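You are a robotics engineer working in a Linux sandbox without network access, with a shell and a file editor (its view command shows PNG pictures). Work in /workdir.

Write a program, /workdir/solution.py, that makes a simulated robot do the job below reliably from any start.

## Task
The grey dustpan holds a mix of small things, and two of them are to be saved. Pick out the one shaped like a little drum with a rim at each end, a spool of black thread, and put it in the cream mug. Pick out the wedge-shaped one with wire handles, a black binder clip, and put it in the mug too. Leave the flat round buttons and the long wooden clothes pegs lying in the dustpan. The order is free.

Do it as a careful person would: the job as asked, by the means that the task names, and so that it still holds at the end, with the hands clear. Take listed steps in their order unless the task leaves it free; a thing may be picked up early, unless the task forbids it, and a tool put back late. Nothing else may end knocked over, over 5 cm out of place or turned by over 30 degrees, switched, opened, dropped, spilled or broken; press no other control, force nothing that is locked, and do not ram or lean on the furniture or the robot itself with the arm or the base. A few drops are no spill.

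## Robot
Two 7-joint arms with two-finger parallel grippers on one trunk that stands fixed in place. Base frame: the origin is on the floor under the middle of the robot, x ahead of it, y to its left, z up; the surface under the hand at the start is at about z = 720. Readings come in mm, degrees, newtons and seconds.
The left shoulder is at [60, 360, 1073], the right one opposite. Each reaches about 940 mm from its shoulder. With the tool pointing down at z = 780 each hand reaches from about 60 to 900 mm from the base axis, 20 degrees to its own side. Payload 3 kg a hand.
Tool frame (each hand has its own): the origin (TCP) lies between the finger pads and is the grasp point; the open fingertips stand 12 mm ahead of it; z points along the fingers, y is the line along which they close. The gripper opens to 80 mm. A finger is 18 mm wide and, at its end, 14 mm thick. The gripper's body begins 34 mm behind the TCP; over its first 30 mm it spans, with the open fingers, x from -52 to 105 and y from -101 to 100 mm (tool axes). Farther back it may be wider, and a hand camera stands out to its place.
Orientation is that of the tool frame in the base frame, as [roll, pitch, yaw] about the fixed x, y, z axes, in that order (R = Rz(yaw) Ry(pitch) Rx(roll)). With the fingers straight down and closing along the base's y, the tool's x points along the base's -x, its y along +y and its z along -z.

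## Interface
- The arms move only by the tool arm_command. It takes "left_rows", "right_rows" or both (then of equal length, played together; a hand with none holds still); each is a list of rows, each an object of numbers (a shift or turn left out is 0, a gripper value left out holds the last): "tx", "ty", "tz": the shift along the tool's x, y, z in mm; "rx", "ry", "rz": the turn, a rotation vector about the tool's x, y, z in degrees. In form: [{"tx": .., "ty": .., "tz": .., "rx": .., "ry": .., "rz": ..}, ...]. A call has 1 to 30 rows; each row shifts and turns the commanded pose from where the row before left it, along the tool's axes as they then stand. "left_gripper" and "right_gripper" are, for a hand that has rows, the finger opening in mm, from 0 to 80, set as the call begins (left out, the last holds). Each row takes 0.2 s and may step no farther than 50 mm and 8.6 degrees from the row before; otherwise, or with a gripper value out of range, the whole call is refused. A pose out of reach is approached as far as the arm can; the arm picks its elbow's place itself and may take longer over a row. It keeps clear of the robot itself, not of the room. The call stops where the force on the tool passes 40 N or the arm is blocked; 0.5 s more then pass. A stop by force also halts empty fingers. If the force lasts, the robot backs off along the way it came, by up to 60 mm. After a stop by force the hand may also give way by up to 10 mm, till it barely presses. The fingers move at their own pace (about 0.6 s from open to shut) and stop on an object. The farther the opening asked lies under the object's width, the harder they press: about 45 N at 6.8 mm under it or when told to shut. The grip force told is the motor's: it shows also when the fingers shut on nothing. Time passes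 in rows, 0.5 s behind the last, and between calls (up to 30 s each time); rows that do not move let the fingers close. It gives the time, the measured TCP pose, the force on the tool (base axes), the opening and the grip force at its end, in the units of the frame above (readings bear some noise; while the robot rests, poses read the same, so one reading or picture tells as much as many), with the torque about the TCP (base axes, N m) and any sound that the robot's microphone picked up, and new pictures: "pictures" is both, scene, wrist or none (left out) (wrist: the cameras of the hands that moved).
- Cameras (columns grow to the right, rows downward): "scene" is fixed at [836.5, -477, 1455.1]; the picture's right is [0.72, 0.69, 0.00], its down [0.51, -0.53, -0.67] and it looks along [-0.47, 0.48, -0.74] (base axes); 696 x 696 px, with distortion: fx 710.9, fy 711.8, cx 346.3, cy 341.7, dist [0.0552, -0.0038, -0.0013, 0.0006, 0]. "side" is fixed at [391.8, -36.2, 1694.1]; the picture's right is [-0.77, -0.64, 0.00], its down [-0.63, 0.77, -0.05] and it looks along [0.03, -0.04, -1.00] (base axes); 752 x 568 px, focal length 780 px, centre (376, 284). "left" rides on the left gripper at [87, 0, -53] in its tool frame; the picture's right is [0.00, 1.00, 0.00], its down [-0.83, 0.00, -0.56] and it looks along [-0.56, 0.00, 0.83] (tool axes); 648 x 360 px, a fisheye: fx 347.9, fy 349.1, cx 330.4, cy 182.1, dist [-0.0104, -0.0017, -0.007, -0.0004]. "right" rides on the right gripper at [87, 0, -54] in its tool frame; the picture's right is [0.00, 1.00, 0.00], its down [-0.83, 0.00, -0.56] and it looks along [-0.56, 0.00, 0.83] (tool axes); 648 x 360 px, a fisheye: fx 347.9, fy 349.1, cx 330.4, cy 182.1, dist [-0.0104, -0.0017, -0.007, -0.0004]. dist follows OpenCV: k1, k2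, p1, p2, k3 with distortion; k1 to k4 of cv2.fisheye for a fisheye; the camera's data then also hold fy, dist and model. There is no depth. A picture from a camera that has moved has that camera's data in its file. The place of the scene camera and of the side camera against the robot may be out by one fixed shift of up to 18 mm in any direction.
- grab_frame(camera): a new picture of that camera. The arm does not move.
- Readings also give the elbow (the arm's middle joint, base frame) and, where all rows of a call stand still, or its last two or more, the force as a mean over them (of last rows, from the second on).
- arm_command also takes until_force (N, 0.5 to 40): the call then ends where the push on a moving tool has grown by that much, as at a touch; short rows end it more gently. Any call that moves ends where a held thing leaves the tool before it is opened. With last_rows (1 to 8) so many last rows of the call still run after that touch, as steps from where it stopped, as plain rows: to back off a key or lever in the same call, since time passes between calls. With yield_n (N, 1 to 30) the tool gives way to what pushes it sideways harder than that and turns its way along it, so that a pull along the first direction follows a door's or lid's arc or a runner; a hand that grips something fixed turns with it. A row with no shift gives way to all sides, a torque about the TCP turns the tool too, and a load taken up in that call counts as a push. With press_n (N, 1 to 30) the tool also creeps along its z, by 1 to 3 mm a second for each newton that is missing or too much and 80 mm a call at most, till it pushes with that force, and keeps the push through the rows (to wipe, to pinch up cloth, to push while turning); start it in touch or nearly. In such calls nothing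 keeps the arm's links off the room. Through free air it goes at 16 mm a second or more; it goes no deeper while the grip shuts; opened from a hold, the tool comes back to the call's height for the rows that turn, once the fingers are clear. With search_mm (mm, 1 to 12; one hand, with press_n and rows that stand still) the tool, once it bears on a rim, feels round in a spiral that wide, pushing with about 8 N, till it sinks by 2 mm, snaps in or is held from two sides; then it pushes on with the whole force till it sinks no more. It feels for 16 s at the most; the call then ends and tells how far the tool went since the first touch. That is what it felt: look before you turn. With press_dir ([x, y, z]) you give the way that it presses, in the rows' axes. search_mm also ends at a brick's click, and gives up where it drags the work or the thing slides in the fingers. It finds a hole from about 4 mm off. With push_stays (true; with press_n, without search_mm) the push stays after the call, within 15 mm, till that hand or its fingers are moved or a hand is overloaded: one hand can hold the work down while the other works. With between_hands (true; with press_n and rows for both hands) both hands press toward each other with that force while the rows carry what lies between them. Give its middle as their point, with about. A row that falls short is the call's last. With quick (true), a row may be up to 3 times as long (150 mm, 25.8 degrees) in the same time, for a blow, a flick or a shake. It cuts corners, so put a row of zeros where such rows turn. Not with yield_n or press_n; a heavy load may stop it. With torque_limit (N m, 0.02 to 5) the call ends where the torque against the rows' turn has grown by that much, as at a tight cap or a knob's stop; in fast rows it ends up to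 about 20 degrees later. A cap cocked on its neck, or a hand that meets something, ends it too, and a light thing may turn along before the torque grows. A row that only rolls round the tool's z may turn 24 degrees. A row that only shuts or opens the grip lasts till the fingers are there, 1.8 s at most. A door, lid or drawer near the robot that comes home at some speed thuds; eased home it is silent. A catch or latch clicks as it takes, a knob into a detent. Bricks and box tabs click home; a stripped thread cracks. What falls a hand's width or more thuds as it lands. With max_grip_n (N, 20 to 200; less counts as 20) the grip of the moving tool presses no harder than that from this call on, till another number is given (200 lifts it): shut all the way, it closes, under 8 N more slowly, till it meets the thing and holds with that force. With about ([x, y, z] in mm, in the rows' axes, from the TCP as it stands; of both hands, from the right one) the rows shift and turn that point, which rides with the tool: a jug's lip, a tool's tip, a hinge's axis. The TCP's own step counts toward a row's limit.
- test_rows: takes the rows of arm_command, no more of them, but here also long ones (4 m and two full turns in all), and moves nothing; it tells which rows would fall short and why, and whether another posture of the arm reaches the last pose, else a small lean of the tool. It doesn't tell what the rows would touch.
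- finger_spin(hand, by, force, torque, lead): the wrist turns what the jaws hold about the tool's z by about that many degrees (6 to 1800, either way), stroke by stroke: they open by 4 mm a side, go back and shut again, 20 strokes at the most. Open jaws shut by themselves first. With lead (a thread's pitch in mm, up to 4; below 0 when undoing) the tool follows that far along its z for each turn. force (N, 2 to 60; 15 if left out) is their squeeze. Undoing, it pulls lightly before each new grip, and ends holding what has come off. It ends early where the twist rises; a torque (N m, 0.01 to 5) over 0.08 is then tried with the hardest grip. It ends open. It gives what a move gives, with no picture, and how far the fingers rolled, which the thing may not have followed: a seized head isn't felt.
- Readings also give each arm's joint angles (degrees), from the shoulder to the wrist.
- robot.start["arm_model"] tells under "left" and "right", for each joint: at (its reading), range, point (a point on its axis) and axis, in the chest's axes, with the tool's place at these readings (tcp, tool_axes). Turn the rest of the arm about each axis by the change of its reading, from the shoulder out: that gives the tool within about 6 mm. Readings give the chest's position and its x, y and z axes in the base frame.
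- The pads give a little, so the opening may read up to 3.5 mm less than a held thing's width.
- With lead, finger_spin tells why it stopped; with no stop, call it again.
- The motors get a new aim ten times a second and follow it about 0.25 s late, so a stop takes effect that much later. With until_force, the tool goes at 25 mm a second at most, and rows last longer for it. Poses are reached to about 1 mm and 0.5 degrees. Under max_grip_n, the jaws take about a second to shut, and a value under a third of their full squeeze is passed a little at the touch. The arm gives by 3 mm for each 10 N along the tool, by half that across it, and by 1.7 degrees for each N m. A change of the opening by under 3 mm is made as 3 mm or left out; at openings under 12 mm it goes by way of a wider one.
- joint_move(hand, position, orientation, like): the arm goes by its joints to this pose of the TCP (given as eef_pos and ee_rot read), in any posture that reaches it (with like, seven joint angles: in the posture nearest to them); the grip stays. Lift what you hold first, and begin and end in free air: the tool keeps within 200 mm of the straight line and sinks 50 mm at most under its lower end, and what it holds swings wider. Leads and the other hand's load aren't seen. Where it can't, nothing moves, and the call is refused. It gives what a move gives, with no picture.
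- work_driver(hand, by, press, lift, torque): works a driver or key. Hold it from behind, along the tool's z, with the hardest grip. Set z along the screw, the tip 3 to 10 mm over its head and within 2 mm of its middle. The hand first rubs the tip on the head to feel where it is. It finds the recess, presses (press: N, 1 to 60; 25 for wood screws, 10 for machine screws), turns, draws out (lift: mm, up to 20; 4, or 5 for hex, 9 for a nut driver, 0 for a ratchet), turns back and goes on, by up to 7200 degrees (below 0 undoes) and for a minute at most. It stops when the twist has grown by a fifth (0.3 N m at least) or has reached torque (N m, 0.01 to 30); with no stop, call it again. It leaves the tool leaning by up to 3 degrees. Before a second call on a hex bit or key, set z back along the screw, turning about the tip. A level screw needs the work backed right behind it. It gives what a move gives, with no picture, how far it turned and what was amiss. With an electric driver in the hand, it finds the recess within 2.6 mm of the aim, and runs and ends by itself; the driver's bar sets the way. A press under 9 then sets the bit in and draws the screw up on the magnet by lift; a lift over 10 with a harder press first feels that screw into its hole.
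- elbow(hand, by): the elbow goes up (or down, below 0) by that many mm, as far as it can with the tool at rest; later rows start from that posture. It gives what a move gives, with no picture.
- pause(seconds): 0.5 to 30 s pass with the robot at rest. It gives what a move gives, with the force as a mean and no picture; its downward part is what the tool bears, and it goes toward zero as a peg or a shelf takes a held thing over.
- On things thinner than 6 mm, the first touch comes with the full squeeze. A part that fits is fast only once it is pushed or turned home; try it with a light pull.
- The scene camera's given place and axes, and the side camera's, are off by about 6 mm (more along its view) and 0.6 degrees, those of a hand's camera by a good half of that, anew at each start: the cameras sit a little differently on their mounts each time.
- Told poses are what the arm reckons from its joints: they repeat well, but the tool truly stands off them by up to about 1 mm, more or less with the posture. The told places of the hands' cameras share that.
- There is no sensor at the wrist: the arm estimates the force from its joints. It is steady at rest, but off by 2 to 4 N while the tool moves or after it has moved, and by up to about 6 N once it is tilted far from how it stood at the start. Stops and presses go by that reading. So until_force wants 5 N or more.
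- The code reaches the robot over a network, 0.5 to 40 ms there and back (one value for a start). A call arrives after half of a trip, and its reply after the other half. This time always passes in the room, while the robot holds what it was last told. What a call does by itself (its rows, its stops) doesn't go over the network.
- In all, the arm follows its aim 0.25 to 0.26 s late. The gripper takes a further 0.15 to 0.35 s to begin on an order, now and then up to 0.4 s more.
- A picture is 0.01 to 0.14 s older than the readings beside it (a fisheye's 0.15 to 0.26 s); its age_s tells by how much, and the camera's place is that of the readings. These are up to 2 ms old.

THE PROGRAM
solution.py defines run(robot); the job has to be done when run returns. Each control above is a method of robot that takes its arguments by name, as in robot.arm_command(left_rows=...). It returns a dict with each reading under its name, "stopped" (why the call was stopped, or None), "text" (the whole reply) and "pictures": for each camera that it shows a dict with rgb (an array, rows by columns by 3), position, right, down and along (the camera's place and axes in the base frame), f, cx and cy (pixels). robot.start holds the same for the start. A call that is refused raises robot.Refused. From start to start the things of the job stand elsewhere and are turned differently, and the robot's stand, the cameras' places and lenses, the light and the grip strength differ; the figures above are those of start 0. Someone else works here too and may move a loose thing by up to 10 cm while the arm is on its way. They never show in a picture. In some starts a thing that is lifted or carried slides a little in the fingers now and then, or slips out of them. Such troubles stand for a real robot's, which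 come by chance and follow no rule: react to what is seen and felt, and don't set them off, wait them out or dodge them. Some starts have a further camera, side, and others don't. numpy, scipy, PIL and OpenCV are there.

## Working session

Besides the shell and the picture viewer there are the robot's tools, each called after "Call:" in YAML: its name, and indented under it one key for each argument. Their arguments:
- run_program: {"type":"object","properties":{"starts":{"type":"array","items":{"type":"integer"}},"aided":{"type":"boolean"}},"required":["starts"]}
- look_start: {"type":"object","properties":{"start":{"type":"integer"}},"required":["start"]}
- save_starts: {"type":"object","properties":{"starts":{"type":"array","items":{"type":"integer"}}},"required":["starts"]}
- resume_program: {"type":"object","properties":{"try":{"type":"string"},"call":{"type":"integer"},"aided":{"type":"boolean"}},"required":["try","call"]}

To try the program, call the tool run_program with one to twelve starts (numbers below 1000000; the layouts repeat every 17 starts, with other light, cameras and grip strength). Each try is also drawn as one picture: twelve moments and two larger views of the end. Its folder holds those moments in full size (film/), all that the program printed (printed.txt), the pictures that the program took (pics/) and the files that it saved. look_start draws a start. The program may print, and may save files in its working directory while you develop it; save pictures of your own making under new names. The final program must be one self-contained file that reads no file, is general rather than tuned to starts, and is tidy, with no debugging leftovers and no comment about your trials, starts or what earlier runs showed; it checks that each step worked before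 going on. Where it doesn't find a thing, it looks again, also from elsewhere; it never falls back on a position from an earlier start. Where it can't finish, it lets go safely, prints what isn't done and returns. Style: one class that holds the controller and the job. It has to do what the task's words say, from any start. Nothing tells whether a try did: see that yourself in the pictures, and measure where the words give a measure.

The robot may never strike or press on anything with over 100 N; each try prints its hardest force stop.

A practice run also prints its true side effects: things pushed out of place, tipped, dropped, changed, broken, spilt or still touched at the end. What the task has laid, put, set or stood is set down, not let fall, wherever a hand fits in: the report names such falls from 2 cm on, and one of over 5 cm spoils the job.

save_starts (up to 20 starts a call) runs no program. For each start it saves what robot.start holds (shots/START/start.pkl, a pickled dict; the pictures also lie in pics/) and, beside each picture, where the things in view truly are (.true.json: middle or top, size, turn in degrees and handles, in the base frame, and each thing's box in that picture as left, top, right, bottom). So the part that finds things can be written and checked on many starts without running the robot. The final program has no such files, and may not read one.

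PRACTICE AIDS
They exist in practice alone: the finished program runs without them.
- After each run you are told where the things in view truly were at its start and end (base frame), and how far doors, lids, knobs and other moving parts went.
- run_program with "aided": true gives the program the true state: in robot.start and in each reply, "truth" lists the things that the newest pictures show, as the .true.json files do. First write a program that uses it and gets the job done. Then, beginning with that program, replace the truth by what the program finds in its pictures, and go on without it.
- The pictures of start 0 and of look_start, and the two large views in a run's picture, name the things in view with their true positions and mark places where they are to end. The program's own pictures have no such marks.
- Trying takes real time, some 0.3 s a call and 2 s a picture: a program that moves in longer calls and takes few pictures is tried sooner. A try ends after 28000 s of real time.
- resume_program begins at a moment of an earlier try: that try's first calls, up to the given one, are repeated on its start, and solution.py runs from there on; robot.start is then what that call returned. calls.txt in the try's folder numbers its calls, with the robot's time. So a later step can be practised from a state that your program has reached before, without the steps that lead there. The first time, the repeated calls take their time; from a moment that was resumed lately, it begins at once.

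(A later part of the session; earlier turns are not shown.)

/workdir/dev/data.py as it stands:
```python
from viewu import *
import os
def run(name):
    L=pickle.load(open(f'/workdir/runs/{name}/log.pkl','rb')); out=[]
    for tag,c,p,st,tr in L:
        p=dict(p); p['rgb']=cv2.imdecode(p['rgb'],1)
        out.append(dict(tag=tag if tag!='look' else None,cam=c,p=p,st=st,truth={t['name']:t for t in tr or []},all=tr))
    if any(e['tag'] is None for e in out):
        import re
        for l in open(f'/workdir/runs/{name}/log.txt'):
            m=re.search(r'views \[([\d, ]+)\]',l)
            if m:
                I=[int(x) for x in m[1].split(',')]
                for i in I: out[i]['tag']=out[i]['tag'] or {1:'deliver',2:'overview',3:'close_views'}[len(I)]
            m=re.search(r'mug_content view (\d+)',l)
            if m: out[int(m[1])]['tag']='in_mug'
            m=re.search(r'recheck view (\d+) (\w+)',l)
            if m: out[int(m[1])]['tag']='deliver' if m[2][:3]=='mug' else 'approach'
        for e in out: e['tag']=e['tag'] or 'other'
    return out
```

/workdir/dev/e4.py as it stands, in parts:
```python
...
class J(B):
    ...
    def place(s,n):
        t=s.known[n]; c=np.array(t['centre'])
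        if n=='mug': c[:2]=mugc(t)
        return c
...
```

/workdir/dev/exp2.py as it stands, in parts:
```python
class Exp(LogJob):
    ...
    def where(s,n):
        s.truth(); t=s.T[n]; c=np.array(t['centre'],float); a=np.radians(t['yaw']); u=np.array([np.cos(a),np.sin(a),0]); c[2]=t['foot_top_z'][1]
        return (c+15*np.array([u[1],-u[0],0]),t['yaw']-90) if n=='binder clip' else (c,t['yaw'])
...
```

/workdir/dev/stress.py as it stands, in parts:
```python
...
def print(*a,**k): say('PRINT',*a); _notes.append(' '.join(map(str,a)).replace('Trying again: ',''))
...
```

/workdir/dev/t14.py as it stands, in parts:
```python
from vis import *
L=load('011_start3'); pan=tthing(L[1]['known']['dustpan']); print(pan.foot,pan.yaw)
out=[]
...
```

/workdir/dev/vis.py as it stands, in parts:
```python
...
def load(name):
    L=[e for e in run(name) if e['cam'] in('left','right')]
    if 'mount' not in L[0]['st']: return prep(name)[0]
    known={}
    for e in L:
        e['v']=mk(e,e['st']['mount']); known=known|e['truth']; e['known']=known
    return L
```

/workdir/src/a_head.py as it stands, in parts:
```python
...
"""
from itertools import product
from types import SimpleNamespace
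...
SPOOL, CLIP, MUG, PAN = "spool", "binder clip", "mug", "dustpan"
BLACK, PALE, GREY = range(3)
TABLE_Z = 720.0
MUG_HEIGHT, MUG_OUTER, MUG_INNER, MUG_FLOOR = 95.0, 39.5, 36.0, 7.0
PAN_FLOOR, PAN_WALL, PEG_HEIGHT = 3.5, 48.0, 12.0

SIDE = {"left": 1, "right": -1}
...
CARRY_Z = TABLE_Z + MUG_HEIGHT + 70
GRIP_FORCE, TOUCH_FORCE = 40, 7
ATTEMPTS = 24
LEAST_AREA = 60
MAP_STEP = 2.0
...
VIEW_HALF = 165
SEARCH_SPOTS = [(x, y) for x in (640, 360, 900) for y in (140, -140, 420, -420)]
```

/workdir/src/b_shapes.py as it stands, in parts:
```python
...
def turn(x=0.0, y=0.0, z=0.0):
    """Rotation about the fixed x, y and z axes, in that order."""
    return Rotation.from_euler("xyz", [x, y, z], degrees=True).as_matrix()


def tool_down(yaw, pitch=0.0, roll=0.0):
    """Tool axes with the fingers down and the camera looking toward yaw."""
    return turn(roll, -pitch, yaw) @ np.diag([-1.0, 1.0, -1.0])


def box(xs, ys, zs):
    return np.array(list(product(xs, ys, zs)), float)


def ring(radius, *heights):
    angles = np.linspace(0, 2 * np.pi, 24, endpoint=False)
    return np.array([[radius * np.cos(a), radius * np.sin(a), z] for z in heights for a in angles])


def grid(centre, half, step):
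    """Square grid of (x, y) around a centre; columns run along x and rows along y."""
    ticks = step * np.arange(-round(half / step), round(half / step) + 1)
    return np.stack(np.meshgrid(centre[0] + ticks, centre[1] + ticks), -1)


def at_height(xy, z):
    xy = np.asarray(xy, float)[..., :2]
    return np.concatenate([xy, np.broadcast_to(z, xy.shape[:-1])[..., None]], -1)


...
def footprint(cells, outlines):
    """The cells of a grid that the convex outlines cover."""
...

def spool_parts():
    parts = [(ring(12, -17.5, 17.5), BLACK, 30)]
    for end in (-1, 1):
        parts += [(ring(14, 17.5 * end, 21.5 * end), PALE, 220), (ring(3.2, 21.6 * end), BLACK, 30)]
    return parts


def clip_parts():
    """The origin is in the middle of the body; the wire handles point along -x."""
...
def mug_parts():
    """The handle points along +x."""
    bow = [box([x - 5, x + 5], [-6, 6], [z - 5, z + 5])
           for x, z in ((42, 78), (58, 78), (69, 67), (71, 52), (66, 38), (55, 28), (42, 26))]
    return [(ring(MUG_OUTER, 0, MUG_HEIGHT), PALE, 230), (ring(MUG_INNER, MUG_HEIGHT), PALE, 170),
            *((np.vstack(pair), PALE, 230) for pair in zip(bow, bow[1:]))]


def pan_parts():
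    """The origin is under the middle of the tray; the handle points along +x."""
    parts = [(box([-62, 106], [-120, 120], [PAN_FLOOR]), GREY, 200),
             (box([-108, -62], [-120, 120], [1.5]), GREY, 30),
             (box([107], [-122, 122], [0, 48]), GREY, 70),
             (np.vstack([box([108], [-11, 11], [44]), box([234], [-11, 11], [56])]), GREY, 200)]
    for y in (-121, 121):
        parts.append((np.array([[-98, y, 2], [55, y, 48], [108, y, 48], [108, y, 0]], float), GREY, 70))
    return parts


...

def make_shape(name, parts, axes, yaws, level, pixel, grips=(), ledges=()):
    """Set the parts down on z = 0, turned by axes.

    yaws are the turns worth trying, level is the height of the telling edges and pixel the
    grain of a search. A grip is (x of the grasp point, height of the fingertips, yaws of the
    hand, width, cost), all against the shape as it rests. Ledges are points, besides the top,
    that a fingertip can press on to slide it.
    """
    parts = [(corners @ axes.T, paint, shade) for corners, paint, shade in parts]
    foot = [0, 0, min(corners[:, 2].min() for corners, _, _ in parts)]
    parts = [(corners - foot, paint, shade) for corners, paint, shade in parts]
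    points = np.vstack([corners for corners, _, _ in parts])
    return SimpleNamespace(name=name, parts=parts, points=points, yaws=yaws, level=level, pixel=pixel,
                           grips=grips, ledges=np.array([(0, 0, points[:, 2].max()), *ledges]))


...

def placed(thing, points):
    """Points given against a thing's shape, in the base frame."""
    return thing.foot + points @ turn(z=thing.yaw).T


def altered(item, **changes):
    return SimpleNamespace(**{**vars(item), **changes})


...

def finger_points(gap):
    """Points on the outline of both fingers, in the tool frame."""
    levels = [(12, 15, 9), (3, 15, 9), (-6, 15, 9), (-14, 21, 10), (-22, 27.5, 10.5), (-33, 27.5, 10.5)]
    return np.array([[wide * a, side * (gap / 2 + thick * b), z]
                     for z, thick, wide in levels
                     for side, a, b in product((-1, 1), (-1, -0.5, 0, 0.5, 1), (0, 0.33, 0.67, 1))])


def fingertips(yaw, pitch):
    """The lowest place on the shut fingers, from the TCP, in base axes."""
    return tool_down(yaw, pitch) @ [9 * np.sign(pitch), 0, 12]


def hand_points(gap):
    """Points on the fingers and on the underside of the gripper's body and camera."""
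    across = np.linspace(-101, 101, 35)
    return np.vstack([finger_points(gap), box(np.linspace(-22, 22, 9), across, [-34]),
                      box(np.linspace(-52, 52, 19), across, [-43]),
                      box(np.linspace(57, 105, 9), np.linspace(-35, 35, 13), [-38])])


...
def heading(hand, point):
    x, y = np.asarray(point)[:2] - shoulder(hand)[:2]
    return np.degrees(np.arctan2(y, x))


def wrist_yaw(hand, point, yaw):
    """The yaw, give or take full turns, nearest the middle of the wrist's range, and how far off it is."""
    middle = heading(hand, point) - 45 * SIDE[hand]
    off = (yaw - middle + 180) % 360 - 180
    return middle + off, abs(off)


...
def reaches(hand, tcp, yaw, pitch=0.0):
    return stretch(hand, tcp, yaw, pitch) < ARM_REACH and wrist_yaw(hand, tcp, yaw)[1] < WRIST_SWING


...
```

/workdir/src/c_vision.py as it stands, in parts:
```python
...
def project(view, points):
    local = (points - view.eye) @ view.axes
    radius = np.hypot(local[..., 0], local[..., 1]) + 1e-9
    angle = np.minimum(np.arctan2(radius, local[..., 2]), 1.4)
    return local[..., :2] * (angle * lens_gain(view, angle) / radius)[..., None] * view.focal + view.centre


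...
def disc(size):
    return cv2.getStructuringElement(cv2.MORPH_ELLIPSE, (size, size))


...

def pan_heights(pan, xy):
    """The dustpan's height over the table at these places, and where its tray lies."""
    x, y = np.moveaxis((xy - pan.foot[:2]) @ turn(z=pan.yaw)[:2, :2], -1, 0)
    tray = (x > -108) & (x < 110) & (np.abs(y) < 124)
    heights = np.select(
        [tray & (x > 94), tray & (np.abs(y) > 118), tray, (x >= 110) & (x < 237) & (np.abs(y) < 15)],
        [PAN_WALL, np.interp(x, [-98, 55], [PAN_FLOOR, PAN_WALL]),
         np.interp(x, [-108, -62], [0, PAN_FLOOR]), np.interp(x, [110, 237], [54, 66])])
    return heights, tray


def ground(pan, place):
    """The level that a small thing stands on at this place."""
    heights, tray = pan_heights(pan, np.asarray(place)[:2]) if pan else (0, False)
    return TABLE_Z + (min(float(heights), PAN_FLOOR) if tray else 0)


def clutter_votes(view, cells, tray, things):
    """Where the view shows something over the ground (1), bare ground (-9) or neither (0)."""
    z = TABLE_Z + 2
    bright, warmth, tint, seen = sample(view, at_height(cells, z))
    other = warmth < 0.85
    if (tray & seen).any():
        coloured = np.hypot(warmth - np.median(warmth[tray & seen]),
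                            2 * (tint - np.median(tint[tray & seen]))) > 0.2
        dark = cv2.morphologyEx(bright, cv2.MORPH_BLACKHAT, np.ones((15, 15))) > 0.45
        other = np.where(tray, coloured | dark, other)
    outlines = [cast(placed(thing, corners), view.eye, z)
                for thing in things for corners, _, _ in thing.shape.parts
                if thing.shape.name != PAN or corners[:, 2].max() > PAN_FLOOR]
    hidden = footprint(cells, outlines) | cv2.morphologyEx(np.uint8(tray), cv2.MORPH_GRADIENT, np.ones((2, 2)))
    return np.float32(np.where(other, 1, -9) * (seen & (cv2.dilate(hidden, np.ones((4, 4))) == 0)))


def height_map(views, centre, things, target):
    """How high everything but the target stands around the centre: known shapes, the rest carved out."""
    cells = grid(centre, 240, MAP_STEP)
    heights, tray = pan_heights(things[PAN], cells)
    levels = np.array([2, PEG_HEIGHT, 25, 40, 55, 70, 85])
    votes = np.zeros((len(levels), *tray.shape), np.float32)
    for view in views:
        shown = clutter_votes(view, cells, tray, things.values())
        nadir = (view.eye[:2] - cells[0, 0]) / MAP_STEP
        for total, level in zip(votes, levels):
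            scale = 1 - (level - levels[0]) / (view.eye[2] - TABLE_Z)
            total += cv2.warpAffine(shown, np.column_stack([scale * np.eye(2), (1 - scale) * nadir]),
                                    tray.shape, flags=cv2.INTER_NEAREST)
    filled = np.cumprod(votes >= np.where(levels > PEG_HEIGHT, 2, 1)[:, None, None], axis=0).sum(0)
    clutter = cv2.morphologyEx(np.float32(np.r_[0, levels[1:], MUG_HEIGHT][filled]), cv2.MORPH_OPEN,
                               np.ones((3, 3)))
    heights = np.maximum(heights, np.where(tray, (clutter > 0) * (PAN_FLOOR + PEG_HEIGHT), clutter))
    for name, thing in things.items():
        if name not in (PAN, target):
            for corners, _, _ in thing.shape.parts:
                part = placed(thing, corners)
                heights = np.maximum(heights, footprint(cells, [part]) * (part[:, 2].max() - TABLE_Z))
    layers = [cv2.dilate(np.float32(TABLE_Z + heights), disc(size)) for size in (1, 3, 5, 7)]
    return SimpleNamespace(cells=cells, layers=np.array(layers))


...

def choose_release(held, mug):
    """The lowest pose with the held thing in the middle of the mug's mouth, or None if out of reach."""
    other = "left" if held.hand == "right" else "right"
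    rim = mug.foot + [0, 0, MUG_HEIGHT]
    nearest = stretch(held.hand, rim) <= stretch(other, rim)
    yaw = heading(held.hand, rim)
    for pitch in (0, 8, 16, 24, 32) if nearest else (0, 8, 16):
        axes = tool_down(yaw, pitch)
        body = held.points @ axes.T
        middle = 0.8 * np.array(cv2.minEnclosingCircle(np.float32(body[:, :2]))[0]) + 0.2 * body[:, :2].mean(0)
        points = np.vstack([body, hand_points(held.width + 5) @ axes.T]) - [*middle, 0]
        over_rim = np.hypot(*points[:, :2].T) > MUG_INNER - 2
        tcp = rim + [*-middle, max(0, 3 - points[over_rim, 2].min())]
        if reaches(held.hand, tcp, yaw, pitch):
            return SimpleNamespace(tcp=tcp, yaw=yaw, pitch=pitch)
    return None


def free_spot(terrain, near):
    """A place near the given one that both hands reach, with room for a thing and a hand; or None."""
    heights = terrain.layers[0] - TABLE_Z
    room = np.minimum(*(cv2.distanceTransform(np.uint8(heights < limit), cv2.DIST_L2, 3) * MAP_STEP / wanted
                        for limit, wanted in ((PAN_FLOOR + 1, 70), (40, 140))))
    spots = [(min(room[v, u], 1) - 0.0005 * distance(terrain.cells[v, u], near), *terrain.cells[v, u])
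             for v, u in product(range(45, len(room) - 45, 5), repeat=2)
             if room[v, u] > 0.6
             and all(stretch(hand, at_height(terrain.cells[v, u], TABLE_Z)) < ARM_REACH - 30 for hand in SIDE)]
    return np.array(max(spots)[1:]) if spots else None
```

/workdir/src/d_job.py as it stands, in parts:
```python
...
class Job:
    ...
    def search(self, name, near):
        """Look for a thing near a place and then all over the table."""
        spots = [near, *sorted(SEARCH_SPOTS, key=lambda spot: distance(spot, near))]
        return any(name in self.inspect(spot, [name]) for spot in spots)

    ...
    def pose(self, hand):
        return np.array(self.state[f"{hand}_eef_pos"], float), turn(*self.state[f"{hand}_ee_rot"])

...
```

View /workdir/dev/m.png

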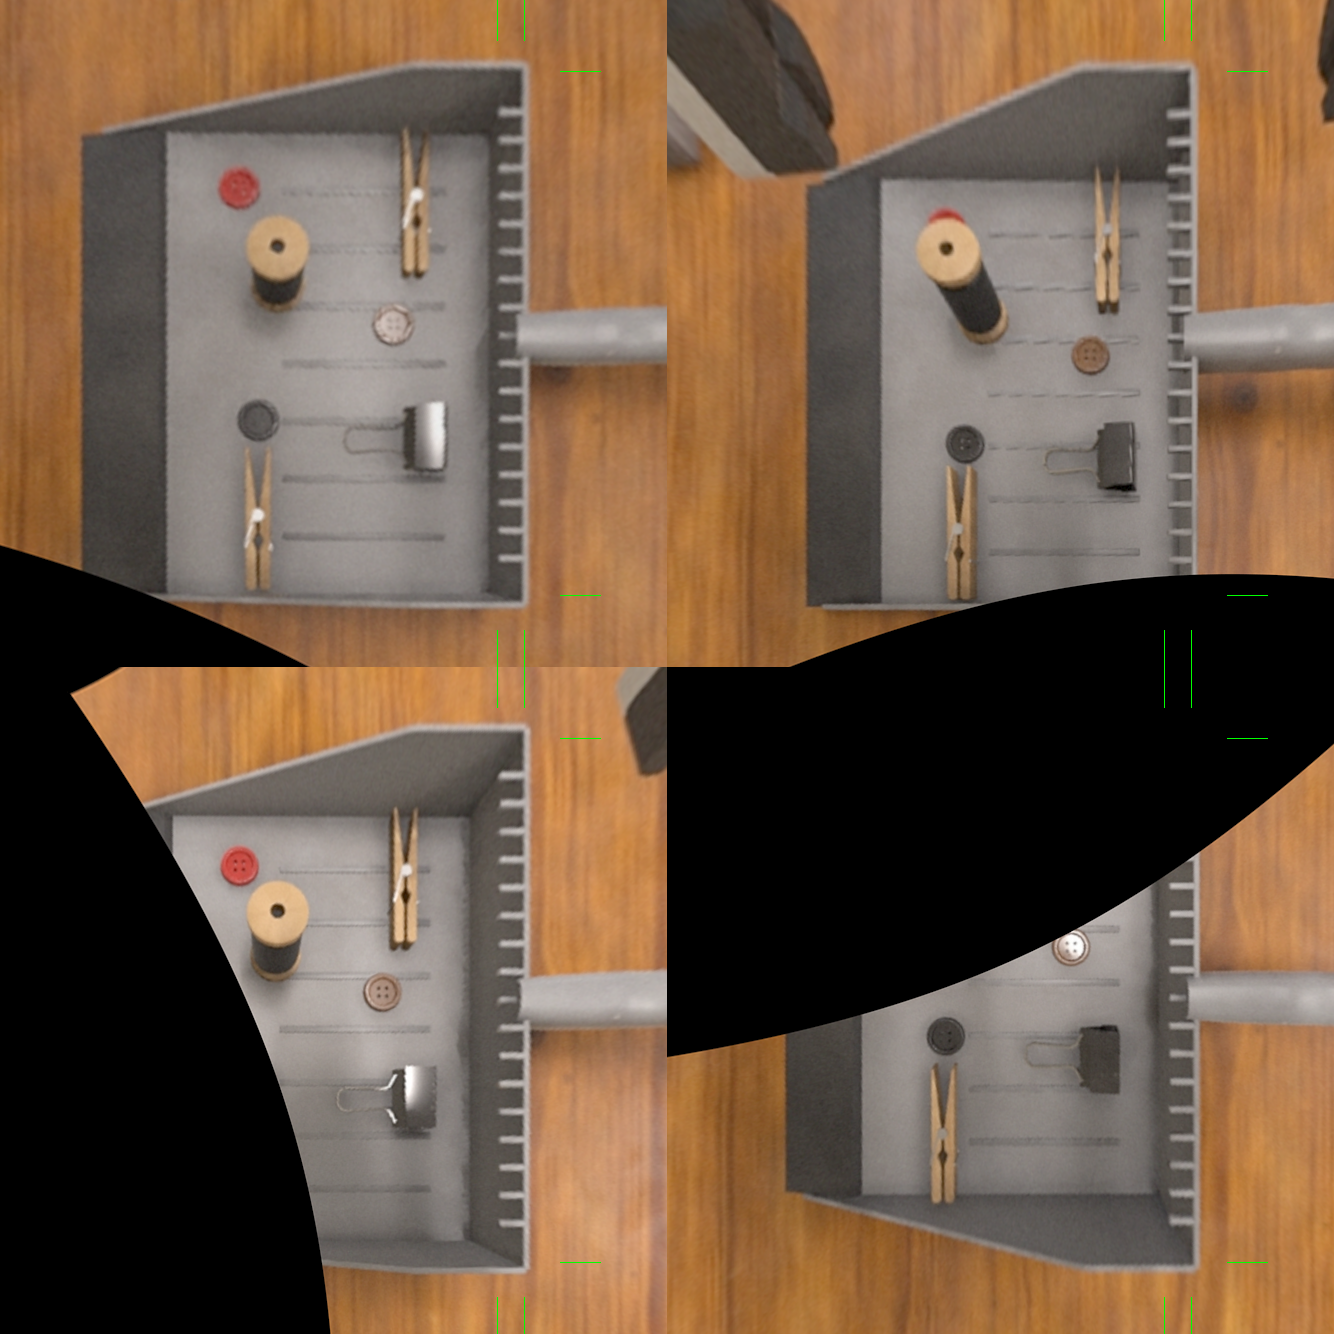

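```bash
cd /workdir && rm -rf src_v2 && cp -r src src_v2 && python3 - <<'P'
s=open('src/a_head.py').read()
s=s.replace("PAN_FLOOR, PAN_WALL, PEG_HEIGHT = 3.5, 48.0, 12.0","PAN_FLOOR, PAN_LIP, PAN_WALL, PEG_HEIGHT = 3.5, 7.8, 48.0, 12.0")
s=s.replace("GRIP_FORCE, TOUCH_FORCE = 40, 7","GRIP_FORCE, TOUCH_FORCE, DRAG_FORCE = 40, 7, 6\nPITCHES = (0, 12, -12, 24, -24, -36, -45)")
open('src/a_head.py','w').write(s)

s=open('src/b_shapes.py').read()
s=s.replace('''    parts = [(box([-62, 106], [-120, 120], [PAN_FLOOR]), GREY, 200),
             (box([-108, -62], [-120, 120], [1.5]), GREY, 30),''','''    parts = [(box([-64, 106], [-120, 120], [PAN_FLOOR]), GREY, 200),
             (np.vstack([box([-111], [-120, 120], [0]), box([-64], [-120, 120], [PAN_LIP])]), GREY, 30),''')
a=s.index("def make_shape"); b=s.index("def placed")
s=s[:a]+'''def make_shape(name, parts, axes, yaws, level, pixel, grips=(), ledges=(), ways=range(0, 360, 20)):
    """Set the parts down on z = 0, turned by axes.

    yaws are the turns worth trying, level is the height of the telling edges and pixel the grain
    of a search. A grip is (x of its middle, heights of the fingertips, yaws of the hand, width,
    how far the fingers may stand aside, cost), all against the shape as it rests. A ledge is
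    (x, height) of a place that the shut fingers can press on to slide it in one of the ways.
    """
    parts = [(corners @ axes.T, paint, shade) for corners, paint, shade in parts]
    foot = [0, 0, min(corners[:, 2].min() for corners, _, _ in parts)]
    parts = [(corners - foot, paint, shade) for corners, paint, shade in parts]
    return SimpleNamespace(name=name, parts=parts, points=np.vstack([corners for corners, _, _ in parts]),
                           yaws=yaws, level=level, pixel=pixel, grips=grips, ways=ways,
                           ledges=[(x, [z], range(0, 360, 45), 0, 9, 0) for x, z in ledges])


ALONG, ACROSS, ANY, LOW = (0, 180), (90, 270), range(0, 360, 15), (2.5, 5, 8)
SHAPES = {
    SPOOL: [make_shape(SPOOL, spool_parts(), turn(), [0], 36, 1.3,
                       [(0, (21, 28), ANY, 28, 0, 0)], [(0, 43)]),
            make_shape(SPOOL, spool_parts(), turn(y=90), range(0, 180, 15), 14, 1.3,
                       [(0, LOW, ALONG, 24, 5, 0), (0, LOW, ACROSS, 43, 9, 4)], [(0, 23)], ALONG)],
    CLIP: [make_shape(CLIP, clip_parts(), turn(y=-7), range(0, 360, 12), 12, 1.3,
                      [(1, LOW, ALONG, 32, 6, 0), (-26, [1.5], ALONG, 13, 6, 6), (-16, [2], ACROSS, 52, 5, 6)],
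                      [(1, 17), (-27, 7)]),
           make_shape(CLIP, clip_parts(), turn(y=90), range(0, 180, 15), 14, 1.3,
                      [(0, (9, 14), ALONG, 32, 4, 0), (0, [28], ALONG, 13, 4, 4), (0, [9], ACROSS, 15, 7, 6)]),
           make_shape(CLIP, clip_parts(), turn(x=90), range(0, 360, 15), 20, 1.3,
                      [(2, (10, 18), ALONG, 15, 4, 0), (-16, [9], ACROSS, 52, 0, 8)], [(2, 32)])],
    MUG: [make_shape(MUG, mug_parts(), turn(), range(0, 360, 8), MUG_HEIGHT, 2.0)],
    PAN: [make_shape(PAN, pan_parts(), turn(), range(0, 360, 6), 10, 4.0)],
}


'''+s[b:]
a=s.index("def fingertips"); b=s.index("def hand_points")
s=s[:a]+s[b:]
s=s.replace("def finger_points(gap):","@cache\ndef finger_points(gap):").replace("def hand_points(gap):","@cache\ndef hand_points(gap):")
open('src/b_shapes.py','w').write(s)
s=open('src/a_head.py').read()
s=s.replace("from itertools import product","from functools import lru_cache\nfrom itertools import product")
open('src/a_head.py','w').write(s)
s=open('src/b_shapes.py').read().replace("@cache\n","@lru_cache\n")
open('src/b_shapes.py','w').write(s)

s=open('src/c_vision.py').read()
a=s.index("def pan_heights"); b=s.index("def clutter_votes")
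s=s[:a]+'''def pan_heights(pan, xy):
    """The dustpan's height over the table at these places, where its tray lies and where its comb."""
    x, y = np.moveaxis((xy - pan.foot[:2]) @ turn(z=pan.yaw)[:2, :2], -1, 0)
    tray = (x > -111) & (x < 110) & (np.abs(y) < 124)
    floor = np.interp(x, [-111, -64, -62], [0, PAN_LIP, PAN_FLOOR])
    heights = np.select(
        [tray & (x > 103), tray & (np.abs(y) > 117), tray, (x >= 110) & (x < 237) & (np.abs(y) < 15)],
        [PAN_WALL, np.interp(x, [-111, 55], [0, PAN_WALL]), floor, np.interp(x, [110, 237], [54, 66])])
    return heights, tray, tray & (x > 94)


def ground(pan, place):
    """The level that a small thing stands on at this place."""
    height = float(pan_heights(pan, np.asarray(place)[:2])[0]) if pan else 0
    return TABLE_Z + (height if height <= PAN_LIP else PAN_FLOOR)


'''+s[b:]
s=s.replace("corners[:, 2].max() > PAN_FLOOR]","corners[:, 2].max() > PAN_LIP]")
s=s.replace('''    """How high everything but the target stands around the centre: known shapes, the rest carved out."""
    cells = grid(centre, 240, MAP_STEP)
    heights, tray = pan_heights(things[PAN], cells)''','''    """How high everything but the target stands around the centre: known shapes, the rest carved out.

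    The map's layers grow step by step from what must not be met to all that is better kept clear of.
    """
    cells = grid(centre, 240, MAP_STEP)
    firm, tray, comb = pan_heights(things[PAN], cells)''')
a=s.index("    heights = np.maximum(heights, np.where(tray"); b=s.index("def choose_release")
s=s[:a]+'''    firm = np.maximum(firm, clutter * ~tray)
    for name, thing in things.items():
        if name not in (PAN, target):
            for corners, _, _ in thing.shape.parts:
                part = placed(thing, corners)
                firm = np.maximum(firm, footprint(cells, [part]) * (part[:, 2].max() - TABLE_Z))
    loose = np.maximum(comb * PAN_WALL, (clutter > 0) * (PAN_FLOOR + PEG_HEIGHT))
    layers = [np.maximum(cv2.dilate(np.float32(firm), disc(a)), cv2.dilate(np.float32(loose), disc(b)) if b else 0)
              for a, b in ((1, 0), (3, 0), (3, 1), (3, 3), (5, 5), (7, 7))]
    return SimpleNamespace(cells=cells, layers=TABLE_Z + np.array(layers))


def collisions(terrain, points):
    """How many of the points lie under each layer of the map."""
    index = np.rint((points[:, :2] - terrain.cells[0, 0]) / MAP_STEP).astype(int)
    u, v = np.clip(index, 0, len(terrain.cells) - 1).T
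    return (terrain.layers[:, v, u] > points[:, 2]).sum(1)


def crowding(terrain, points):
    """A cost for how near the points come to anything; infinite where they would meet what is firm."""
    return [0, 1.5, 7, 30, 50, np.inf, np.inf][np.count_nonzero(collisions(terrain, points))]


def repeats(plan, failed):
    """A cost for being like the plans that failed."""
    return 8 * sum(np.linalg.norm(plan.tcp - other.tcp) < 12 and abs((plan.yaw - other.yaw + 90) % 180 - 90) < 25
                   for other in failed)


def cheapest(plans):
    return min((plan for plan in plans if plan and plan.cost < np.inf), key=lambda plan: plan.cost, default=None)


def hand_poses(hand, thing, grips):
    """Each way for the hand to meet the thing as one of the grips asks; the handiest first."""
    poses = []
    for (x, heights, yaws, width, slack, cost), pitch in product(grips, PITCHES):
        middle = placed(thing, np.array([x, 0, 0]))
        for yaw, spare in product(yaws, (7, 4) if width else (0,)):
            yaw, swing = wrist_yaw(hand, middle, thing.yaw + yaw)
            if not reaches(hand, middle + [0, 0, 12 + heights[0]], yaw, pitch):
                continue
            axes, opening = tool_down(yaw, pitch), width + 2 * spare
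            offsets = np.vstack([hand_points(opening), finger_points(width)]) @ axes.T
            tips = (finger_points(0) @ axes.T)[:, 2].min()
            awkward = 0.15 * abs(pitch) + 0.005 * (swing + abs(yaw - heading(hand, middle))) + 7 - spare
            for aside, height in product({0, slack, -slack}, heights):
                poses.append(SimpleNamespace(
                    hand=hand, tcp=middle + turn(z=yaw) @ [aside, 0, height - tips], yaw=yaw, pitch=pitch,
                    width=width, opening=opening, offsets=offsets, shift=None,
                    cost=cost + awkward + 0.4 * abs(aside) + 0.6 * (height - heights[0])))
    return sorted(poses, key=lambda pose: pose.cost)


def rated(pose, terrain, failed, shift=0):
    """The pose, with what it risks added to its cost."""
    return altered(pose, cost=pose.cost + repeats(pose, failed) + crowding(terrain, pose.tcp + shift + pose.offsets))


def choose_plan(hand, thing, terrain, failed):
    """The best grasp for the hand, or a drag that slides a hemmed-in thing to a better one, or None."""
    grasps = hand_poses(hand, thing, thing.shape.grips)
    plans = [cheapest(rated(grasp, terrain, failed) for grasp in grasps)]
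    if plans[0] and plans[0].cost < DRAG_COST:
        return plans[0]
    touches = [rated(touch, terrain, failed) for touch in hand_poses(hand, thing, thing.shape.ledges)]
    touches = sorted((touch for touch in touches if touch.cost < np.inf), key=lambda touch: touch.cost)[:30]
    body = placed(thing, thing.shape.points) + [0, 0, 5]
    for way, length in product(thing.shape.ways, (20, 35, 50, 70)) if touches else ():
        path = np.linspace(0, length, 7)[1:, None] * turn(z=thing.yaw + way)[:, 0]
        met = np.max([collisions(terrain, body + shift) for shift in path], 0) > collisions(terrain, body)
        if met[0]:
            continue
        grasp = cheapest(rated(grasp, terrain, [], path[-1]) for grasp in grasps[:80])
        cost = DRAG_COST + 0.05 * length + 30 * met[2] + min(grasp.cost if grasp else np.inf, 40)
        plans += [altered(touch, shift=path[-1], cost=cost + touch.cost + max(
                      crowding(terrain, touch.tcp + shift + touch.offsets) for shift in path[1::2]))
                  for touch in touches if reaches(hand, touch.tcp + path[-1], touch.yaw, touch.pitch)]
    return cheapest(plans)


'''+s[b:]
s=s.replace("heights = terrain.layers[0] - TABLE_Z","heights = terrain.layers[2] - TABLE_Z")
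open('src/c_vision.py','w').write(s)
s=open('src/a_head.py').read()
s=s.replace("ATTEMPTS = 24","DRAG_COST = 16\nATTEMPTS = 24")
open('src/a_head.py','w').write(s)
P
cat > dev/cover.py <<'P'
# planner coverage on made-up scenes
from vis import *
from multiprocessing import Pool
import vis
cv2.setNumThreads(1)
G=globals()
def scene(seed):
    r=np.random.default_rng(seed)
    pan=SimpleNamespace(shape=SHAPES[PAN][0],foot=np.array([r.choice([545.,595.]),r.choice([50.,100,150]),720]),yaw=0)
    while 1:
        mug=SimpleNamespace(shape=SHAPES[MUG][0],foot=np.array([r.uniform(520,750),r.uniform(-290,-85),720]),yaw=r.uniform(0,360))
        if pan.foot[1]-mug.foot[1]>230: break
    name=r.choice([CLIP,SPOOL]); k=r.choice([0,0,0,0,1,2]) if name==CLIP else r.choice([0,1,1])
    things={PAN:pan,MUG:mug}
    if name==CLIP: things[SPOOL]=SimpleNamespace(shape=SHAPES[SPOOL][0],foot=pan.foot+[-5,-40,3.5],yaw=0)
    clut=[pan.foot+box([-23,-7],[44,118],[0]),pan.foot+box([57,73],[-117,-43],[0])]+[pan.foot+[x,y,0]+ring(10.5,0) for x,y in((-15,30),(55,-20),(-25,-90))]
    def tmap(t):
        cells=grid(t.foot,240,MAP_STEP); m=footprint(cells,clut)
        G['clutter_votes']=lambda *a:np.float32(np.where(m,1,-9))
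        v=SimpleNamespace(eye=at_height(t.foot,1e6))
        return height_map([v],t.foot,{**things,name:t},name)
    mode=r.choice(['pan','wall','corner','lip','mug','out'])
    for _ in range(300):
        sg=r.choice([-1,1])
        p={'pan':[r.uniform(-50,90),r.uniform(-100,100)],'wall':[r.uniform(-60,90),sg*r.uniform(90,110)] if r.random()<.5 else [r.uniform(75,98),r.uniform(-100,100)],
           'corner':[r.uniform(70,98),sg*r.uniform(85,110)],'lip':[r.uniform(-120,-55),r.uniform(-105,105)],'out':[r.uniform(-60,130),-r.uniform(130,165)],'mug':[0,0]}[mode]
        f=pan.foot+[*p,0] if mode!='mug' else mug.foot+turn(z=r.uniform(0,360))[:,0]*r.uniform(48,110)
        f[2]=ground(pan,f); t=SimpleNamespace(shape=SHAPES[name][k],foot=f,yaw=r.uniform(0,360))
        B=placed(t,t.shape.points)+[0,0,5]; H=pan_heights(pan,B[:,:2])[0]+720
        if (H>B[:,2]).any() or np.hypot(*(B-mug.foot)[:,:2].T).min()<40: continue
        cells=grid(f,60,1.); me=footprint(cells,[B])
        if (me&footprint(cells,clut+[placed(x,c) for n,x in things.items() if n!=PAN for c,_,_ in x.shape.parts])).any(): continue
        break
    else: return None
    t0=time.process_time(); hist=[]; f0=t.foot.copy()
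    for step in range(4):
        ter=tmap(t); p=cheapest(choose_plan(h,t,ter,[]) for h in SIDE)
        if p is None: hist.append('NONE'); break
        hist.append(('g' if p.shift is None else 'd')+('!' if crowding(ter,p.tcp+p.offsets)>=30 else ''))
        if p.shift is None: break
        f=t.foot+p.shift; f[2]=ground(pan,f); t=altered(t,foot=f)
    return seed,mode,name[:4]+str(k),' '.join(hist),(f0-(pan if mode!='mug' else mug).foot).round(),round(t.yaw),time.process_time()-t0
if __name__=='__main__':
    from collections import Counter
    with Pool(2) as p: R=[x for x in p.map(scene,range(int(sys.argv[1]),int(sys.argv[2]))) if x]
    for m in sorted({x[1] for x in R}): print(m,dict(Counter(x[3] for x in R if x[1]==m)))
    for x in R:
        if x[3][-1]!='g': print(*x[:6])
    print('cpu',np.percentile([x[6] for x in R],[50,90,100]))
P
cd dev && OMP_NUM_THREADS=1 timeout 560 python3 cover.py 0 300
```

```text
multiprocessing.pool.RemoteTraceback: 
"""
Traceback (most recent call last):
  File "/workdir/dev/cover.py", line 37, in scene
    ter=tmap(t); p=cheapest(choose_plan(h,t,ter,[]) for h in SIDE)
  File "/workdir/dev/cover.py", line 21, in tmap
    return height_map([v],t.foot,{**things,name:t},name)
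  File "<string>", line 272, in height_map
  File "<string>", line 248, in clutter_votes
  File "<string>", line 37, in sample
  File "<string>", line 29, in project
AttributeError: 'types.SimpleNamespace' object has no attribute 'axes'
"""

The above exception was the direct cause of the following exception:

Traceback (most recent call last):
  File "/workdir/dev/cover.py", line 45, in <module>
    with Pool(2) as p: R=[x for x in p.map(scene,range(int(sys.argv[1]),int(sys.argv[2]))) if x]
                                     ~~~~~^^^^^^^^^^^^^^^^^^^^^^^^^^^^^^^^^^^^^^^^^^^^^^^^
AttributeError: 'types.SimpleNamespace' object has no attribute 'axes'
```

```bash
cd /workdir/dev && sed -i "s/G\['clutter_votes'\]/vis.clutter_votes/" cover.py && OMP_NUM_THREADS=1 timeout 560 python3 cover.py 0 300
```

```text
corner {'d d g': 1, 'g': 14, 'd g': 32, 'NONE': 9, 'd! g': 1, 'd g!': 1, 'g!': 3, 'd d d d': 2}
lip {'g': 39}
mug {'g': 38, 'd g': 4, 'NONE': 3, 'd d d g': 1, 'd d d d': 1}
out {'d g': 5, 'g': 42, 'd d d d': 3}
pan {'g': 34, 'd g': 7, 'g!': 2}
wall {'d g': 35, 'g': 18, 'g!': 3, 'NONE': 1, 'd d g': 1}
33 corner spoo1 NONE [77. 91.  4.] 106
56 wall bind0 g! [79. 35.  4.] 159
65 corner spoo1 d g! [73. 86.  4.] 107
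69 pan spoo1 g! [85. 44.  4.] 260
80 corner bind0 g! [75. 97.  4.] 296
84 wall bind0 NONE [97. 90.  4.] 329
91 corner bind0 g! [ 87. -92.   4.] 167
114 corner spoo1 NONE [76. 99.  4.] 176
115 pan bind0 g! [ 23. -68.   4.] 46
137 corner spoo1 NONE [71. 92.  4.] 151
150 out spoo1 d d d d [  -8. -159.    0.] 109
156 corner bind0 d d d d [82. 88.  4.] 152
159 corner spoo1 NONE [72. 87.  4.] 319
161 corner bind0 NONE [80. 95.  4.] 222
200 corner spoo1 d d d d [77. 86.  4.] 161
224 wall bind1 g! [ 89. -61.   4.] 195
225 corner spoo1 NONE [79. 91.  4.] 119
228 corner spoo1 NONE [74. 91.  4.] 143
229 mug bind0 NONE [52. 45.  0.] 116
232 wall spoo1 g! [35. 97.  4.] 345
242 corner spoo1 NONE [76. 91.  4.] 131
251 mug bind0 NONE [55. 59.  0.] 359
260 out spoo1 d d d d [ 103. -154.    0.] 239
268 mug spoo1 d d d d [-21.  85.   0.] 245
286 mug spoo1 NONE [55. 43.  0.] 12
287 corner bind1 g! [73. 95.  4.] 86
294 out spoo1 d d d d [ 102. -160.    0.] 167
299 corner spoo1 NONE [73. 91.  4.] 132
cpu [0.15 1.23 2.54]
```

```bash
cd /workdir && python3 - <<'P'
s=open('src/b_shapes.py').read()
s=s.replace("grips=(), ledges=(), ways=range(0, 360, 20)):","grips=(), ledges=(), rolls=False):")
s=s.replace("that the shut fingers can press on to slide it in one of the ways.","that the shut fingers can press on to slide it.")
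s=s.replace("grips=grips, ways=ways,","grips=grips, rolls=rolls,")
s=s.replace("ledges=[(x, [z], range(0, 360, 45), 0, 9, 0) for x, z in ledges])","ledges=[(x, [z], ANY, 0, 9, 0) for x, z in ledges])")
s=s.replace("[(0, 23)], ALONG)],","[(0, 23)], True)],")
s=s.replace('''ALONG, ACROSS, ANY, LOW = (0, 180), (90, 270), range(0, 360, 15), (2.5, 5, 8)
''','')
s=s.replace('''def spool_parts():''','''ALONG, ACROSS, ANY, LOW = (0, 180), (90, 270), range(0, 360, 15), (2.5, 5, 8)


def spool_parts():''')
s=s.replace('''                      box(np.linspace(57, 105, 9), np.linspace(-35, 35, 13), [-38])])''','''                      box(np.linspace(57, 105, 9), middle, [-38]), box([-52, 105], middle, [-55, -70, -85])])''')
s=s.replace("    across = np.linspace(-101, 101, 35)\n","    across, middle = np.linspace(-101, 101, 35), np.linspace(-35, 35, 13)\n")
open('src/b_shapes.py','w').write(s)
s=open('src/c_vision.py').read()
a=s.index("def rated"); b=s.index("def choose_release")
s=s[:a]+'''def best_pose(poses, terrain, failed, shifts):
    """Of poses in the order of their cost, the one that costs least with what it risks at these shifts."""
    best = None
    for pose in poses:
        if best and pose.cost >= best.cost:
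            break
        risk = max(crowding(terrain, pose.tcp + shift + pose.offsets) for shift in shifts)
        if risk < np.inf and all(reaches(pose.hand, pose.tcp + shift, pose.yaw, pose.pitch) for shift in shifts):
            best = cheapest([best, altered(pose, cost=pose.cost + risk + repeats(pose, failed))])
    return best


def choose_plan(hand, thing, terrain, failed):
    """The best grasp for the hand, or a drag that slides a hemmed-in thing to a better one, or None."""
    grasps = hand_poses(hand, thing, thing.shape.grips)
    best = best_pose(grasps, terrain, failed, [0])
    if best and best.cost < DRAG_COST:
        return best
    touches = [touch for touch in hand_poses(hand, thing, thing.shape.ledges)
               if best_pose([touch], terrain, [], [0])]
    body = placed(thing, thing.shape.points) + [0, 0, 5]
    for length, way in product((20, 35, 50, 70), range(0, 360, 20)):
        path = np.linspace(0, length, 8)[:, None] * turn(z=thing.yaw + way)[:, 0]
        met = np.max([collisions(terrain, body + shift) for shift in path], 0) > collisions(terrain, body)
        if met[0] or thing.shape.rolls and abs(length * np.sin(np.radians(way))) > 25:
            continue
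        touch = best_pose(touches, terrain, failed, path[[0, 2, 5, 7]])
        cost = DRAG_COST + touch.cost + 0.05 * length + 30 * met[2] if touch else np.inf
        if cost < (best.cost if best else np.inf):
            grasp = best_pose(grasps, terrain, [], path[-1:])
            cost += grasp.cost if grasp else 60 + 0.1 * collisions(terrain, path[-1] + thing.foot + BERTH)[0]
            best = cheapest([best, altered(touch, shift=path[-1], cost=cost)])
    return best


'''+s[b:]
s=s.replace('''            if not reaches(hand, middle + [0, 0, 12 + heights[0]], yaw, pitch):
                continue
''','''            if not reaches(hand, middle + [0, 0, 12 + heights[0]], yaw, pitch):
                continue
''')
open('src/c_vision.py','w').write(s)
s=open('src/b_shapes.py').read()
s=s.replace('''def placed(thing, points):''','''# The room that a hand wants around a thing's foot.
BERTH = np.vstack([ring(radius, 10 + 0.6 * radius) for radius in range(20, 110, 5)])


def placed(thing, points):''')
open('src/b_shapes.py','w').write(s)
P
cd dev; OMP_NUM_THREADS=1 timeout 570 python3 cover.py 0 400
```

```text
corner {'d g': 55, 'g': 15, 'd! g': 1, 'g!': 4, 'd d d d': 1, 'NONE': 4, 'd g!': 1, 'd d g': 1}
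lip {'g': 58, 'd g': 1}
mug {'g': 52, 'd g': 9, 'NONE': 4, 'd d g': 1}
out {'d g': 8, 'g': 55}
pan {'g': 44, 'd g': 13, 'g!': 1}
wall {'d g': 44, 'g': 25, 'g!': 2, 'd! g!': 1}
56 wall bind0 g! [79. 35.  4.] 159
80 corner bind0 g! [75. 97.  4.] 296
84 wall bind0 d! g! [97. 90.  4.] 329
91 corner bind0 g! [ 87. -92.   4.] 167
115 pan bind0 g! [ 23. -68.   4.] 46
156 corner bind0 d d d d [82. 88.  4.] 152
161 corner bind0 NONE [80. 95.  4.] 222
224 wall bind1 g! [ 89. -61.   4.] 195
229 mug bind0 NONE [52. 45.  0.] 116
251 mug bind0 NONE [55. 59.  0.] 359
265 mug spoo1 NONE [ 87. -10.   0.] 66
287 corner bind1 g! [73. 95.  4.] 86
316 corner bind0 NONE [96. 91.  4.] 37
323 mug bind0 NONE [63. 48.  0.] 342
324 corner bind0 d g! [83. 88.  4.] 166
327 corner bind1 NONE [75. 98.  4.] 260
359 corner spoo1 g! [ 97. -98.   4.] 187
395 corner bind1 NONE [79. 96.  4.] 44
cpu [0.08 1.51 3.32]
```

```bash
cd /workdir/dev && cat > t24.py <<'P'
from vis import *
L=load('011_start3'); 
cells=np.stack(np.meshgrid(np.arange(700,-1100,-2.),np.arange(1300,50,-2.)),-1)[...,::-1]
best=np.zeros(cells.shape[:2]); out=np.zeros((*cells.shape[:2],3),np.uint8)
for e in L[150:200]:
    if e['tag']!='overview': continue
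    v=e['v']; P=at_height(cells,720); px=project(v,P).astype(np.float32)
    ok=((px>2)&(px<[646,358])).all(-1)&(cv2.remap(v.layers[...,3].copy(),px,None,cv2.INTER_LINEAR)>.5)
    q=ok/np.linalg.norm(P-v.eye,axis=-1); im=cv2.remap(e['p']['rgb'][...,::-1].copy(),px,None,cv2.INTER_LINEAR)
    out[q>best]=im[q>best]; best=np.maximum(best,q)
for y in range(600,-1100,-200): cv2.putText(out,str(y),((700-y)//2-15,615),0,.4,(0,255,0),1)
for x in range(200,1300,200): cv2.putText(out,str(x),(2,(1300-x)//2),0,.4,(0,255,0),1)
cv2.circle(out,((700+705)//2,(1300-425)//2),16,(0,255,0))
cv2.imwrite('m.png',cv2.resize(out,None,fx=1.4,fy=1.4))
P
python3 t24.py
```

```text
(no output)
```

View /workdir/dev/m.png

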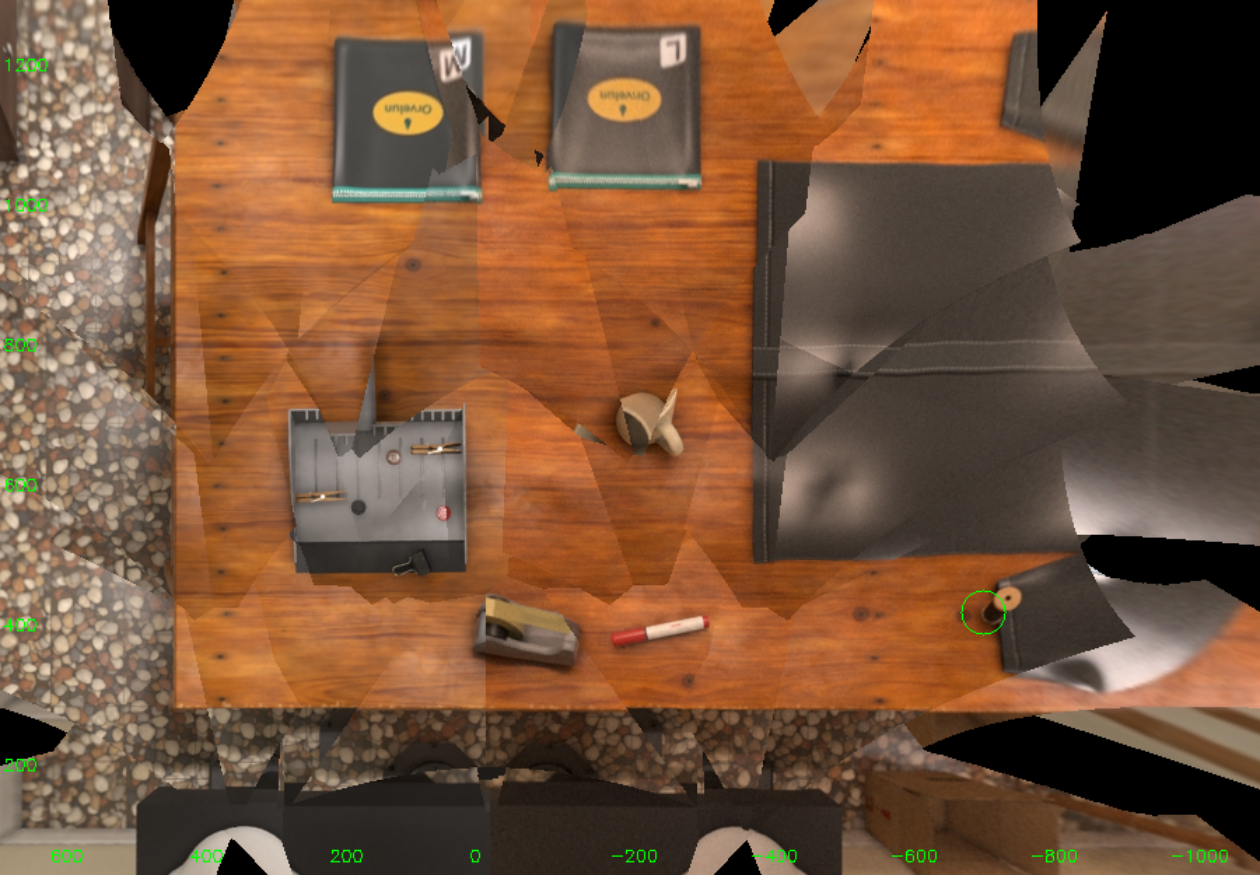

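```bash
cd /workdir && sed -i 's/return \[0, 1.5, 7, 30, 50, np.inf, np.inf\]/return [0, 1.5, 7, 30, 50, 80, np.inf]/' src/c_vision.py && sed -i 's/for y in (140, -140, 420, -420)\]/for y in (140, -140, 420, -420, -700)]/' src/a_head.py && cd dev && cat bench.py | head -30; python3 - <<'P'
import pickle
C=pickle.load(open('cases.pkl','rb'))
for r,v in C.items(): print(r,[(t,sum(c['tag']==t for c in v),sum(c['tag']==t and c['inside'] for c in v)) for t in('over','clos')])
P
```

```text
from vis import *
from multiprocessing import Pool
cv2.setNumThreads(1)
def groups(L):
    out=[];i=0
    while i<len(L):
        t=L[i]['tag']
        n={'overview':2,'close_views':3}.get(t,1)
        out.append((t,i,L[i:i+n])); i+=n
    return out
def aimpoint(E):
    if E[0]['tag']=='overview':
        v=E[0]['v']; a=v.axes[:,2]; return (v.eye+a*(720-v.eye[2])/a[2])[:2]
    return np.mean([e['v'].tcp[:2] for e in E],0)
def inpan(e):
    return tthing(e['known']['dustpan']) if 'dustpan' in e['known'] else None
def work(r):
    L=load(r); seen=set(); out=[]
    for tag,i,E in groups(L):
        if tag not in('overview','close_views') or E[0]['st']['load'] is not None: continue
        c=aimpoint(E); K=E[-1]['known']; V=[e['v'] for e in E]; pan=inpan(E[-1])
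        for tn in ('binder clip','thread spool'):
            if tn not in K: continue
            t=tthing(K[tn]); n=NM[tn]; half=165 if tag=='overview' else 25
            inside=np.abs(t.foot[:2]-c).max()<half and any(tn in e['truth'] for e in E)
            key=(tag,n,E[0]['cam'],*np.round(c/60),*np.round(t.foot[:2]/30)*inside)
            if key in seen: continue
            seen.add(key)
            fits=[refine(V,f,ground(pan,f.foot)) for f in scan(V,n,c,half,pan)[:5]]
            fits.sort(key=lambda f:-f.score); idx=lambda f:[id(x) for x in SHAPES[n]].index(id(f.shape))
007_start10 [('over', 10, np.int64(4)), ('clos', 8, np.int64(2))]
007_start11 [('over', 7, np.int64(3)), ('clos', 3, np.int64(1))]
007_start4 [('over', 17, np.int64(6)), ('clos', 7, np.int64(3))]
007_start7 [('over', 7, np.int64(2)), ('clos', 5, np.int64(1))]
008_start12 [('over', 5, np.int64(3)), ('clos', 4, np.int64(3))]
008_start13 [('over', 5, np.int64(2)), ('clos', 4, np.int64(2))]
008_start14 [('over', 3, np.int64(1)), ('clos', 2, np.int64(1))]
008_start15 [('over', 16, np.int64(5)), ('clos', 5, np.int64(2))]
011_start16 [('over', 18, np.int64(14)), ('clos', 16, np.int64(10))]
011_start1 [('over', 6, np.int64(5)), ('clos', 5, np.int64(3))]
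011_start3 [('over', 20, np.int64(10)), ('clos', 10, np.int64(5))]
011_start5 [('over', 26, np.int64(10)), ('clos', 15, np.int64(7))]
011_start6 [('over', 18, np.int64(3)), ('clos', 5, np.int64(1))]
011_start8 [('over', 18, np.int64(7)), ('clos', 5, np.int64(3))]
009_start13 [('over', 3, np.int64(2)), ('clos', 3, np.int64(2))]
```

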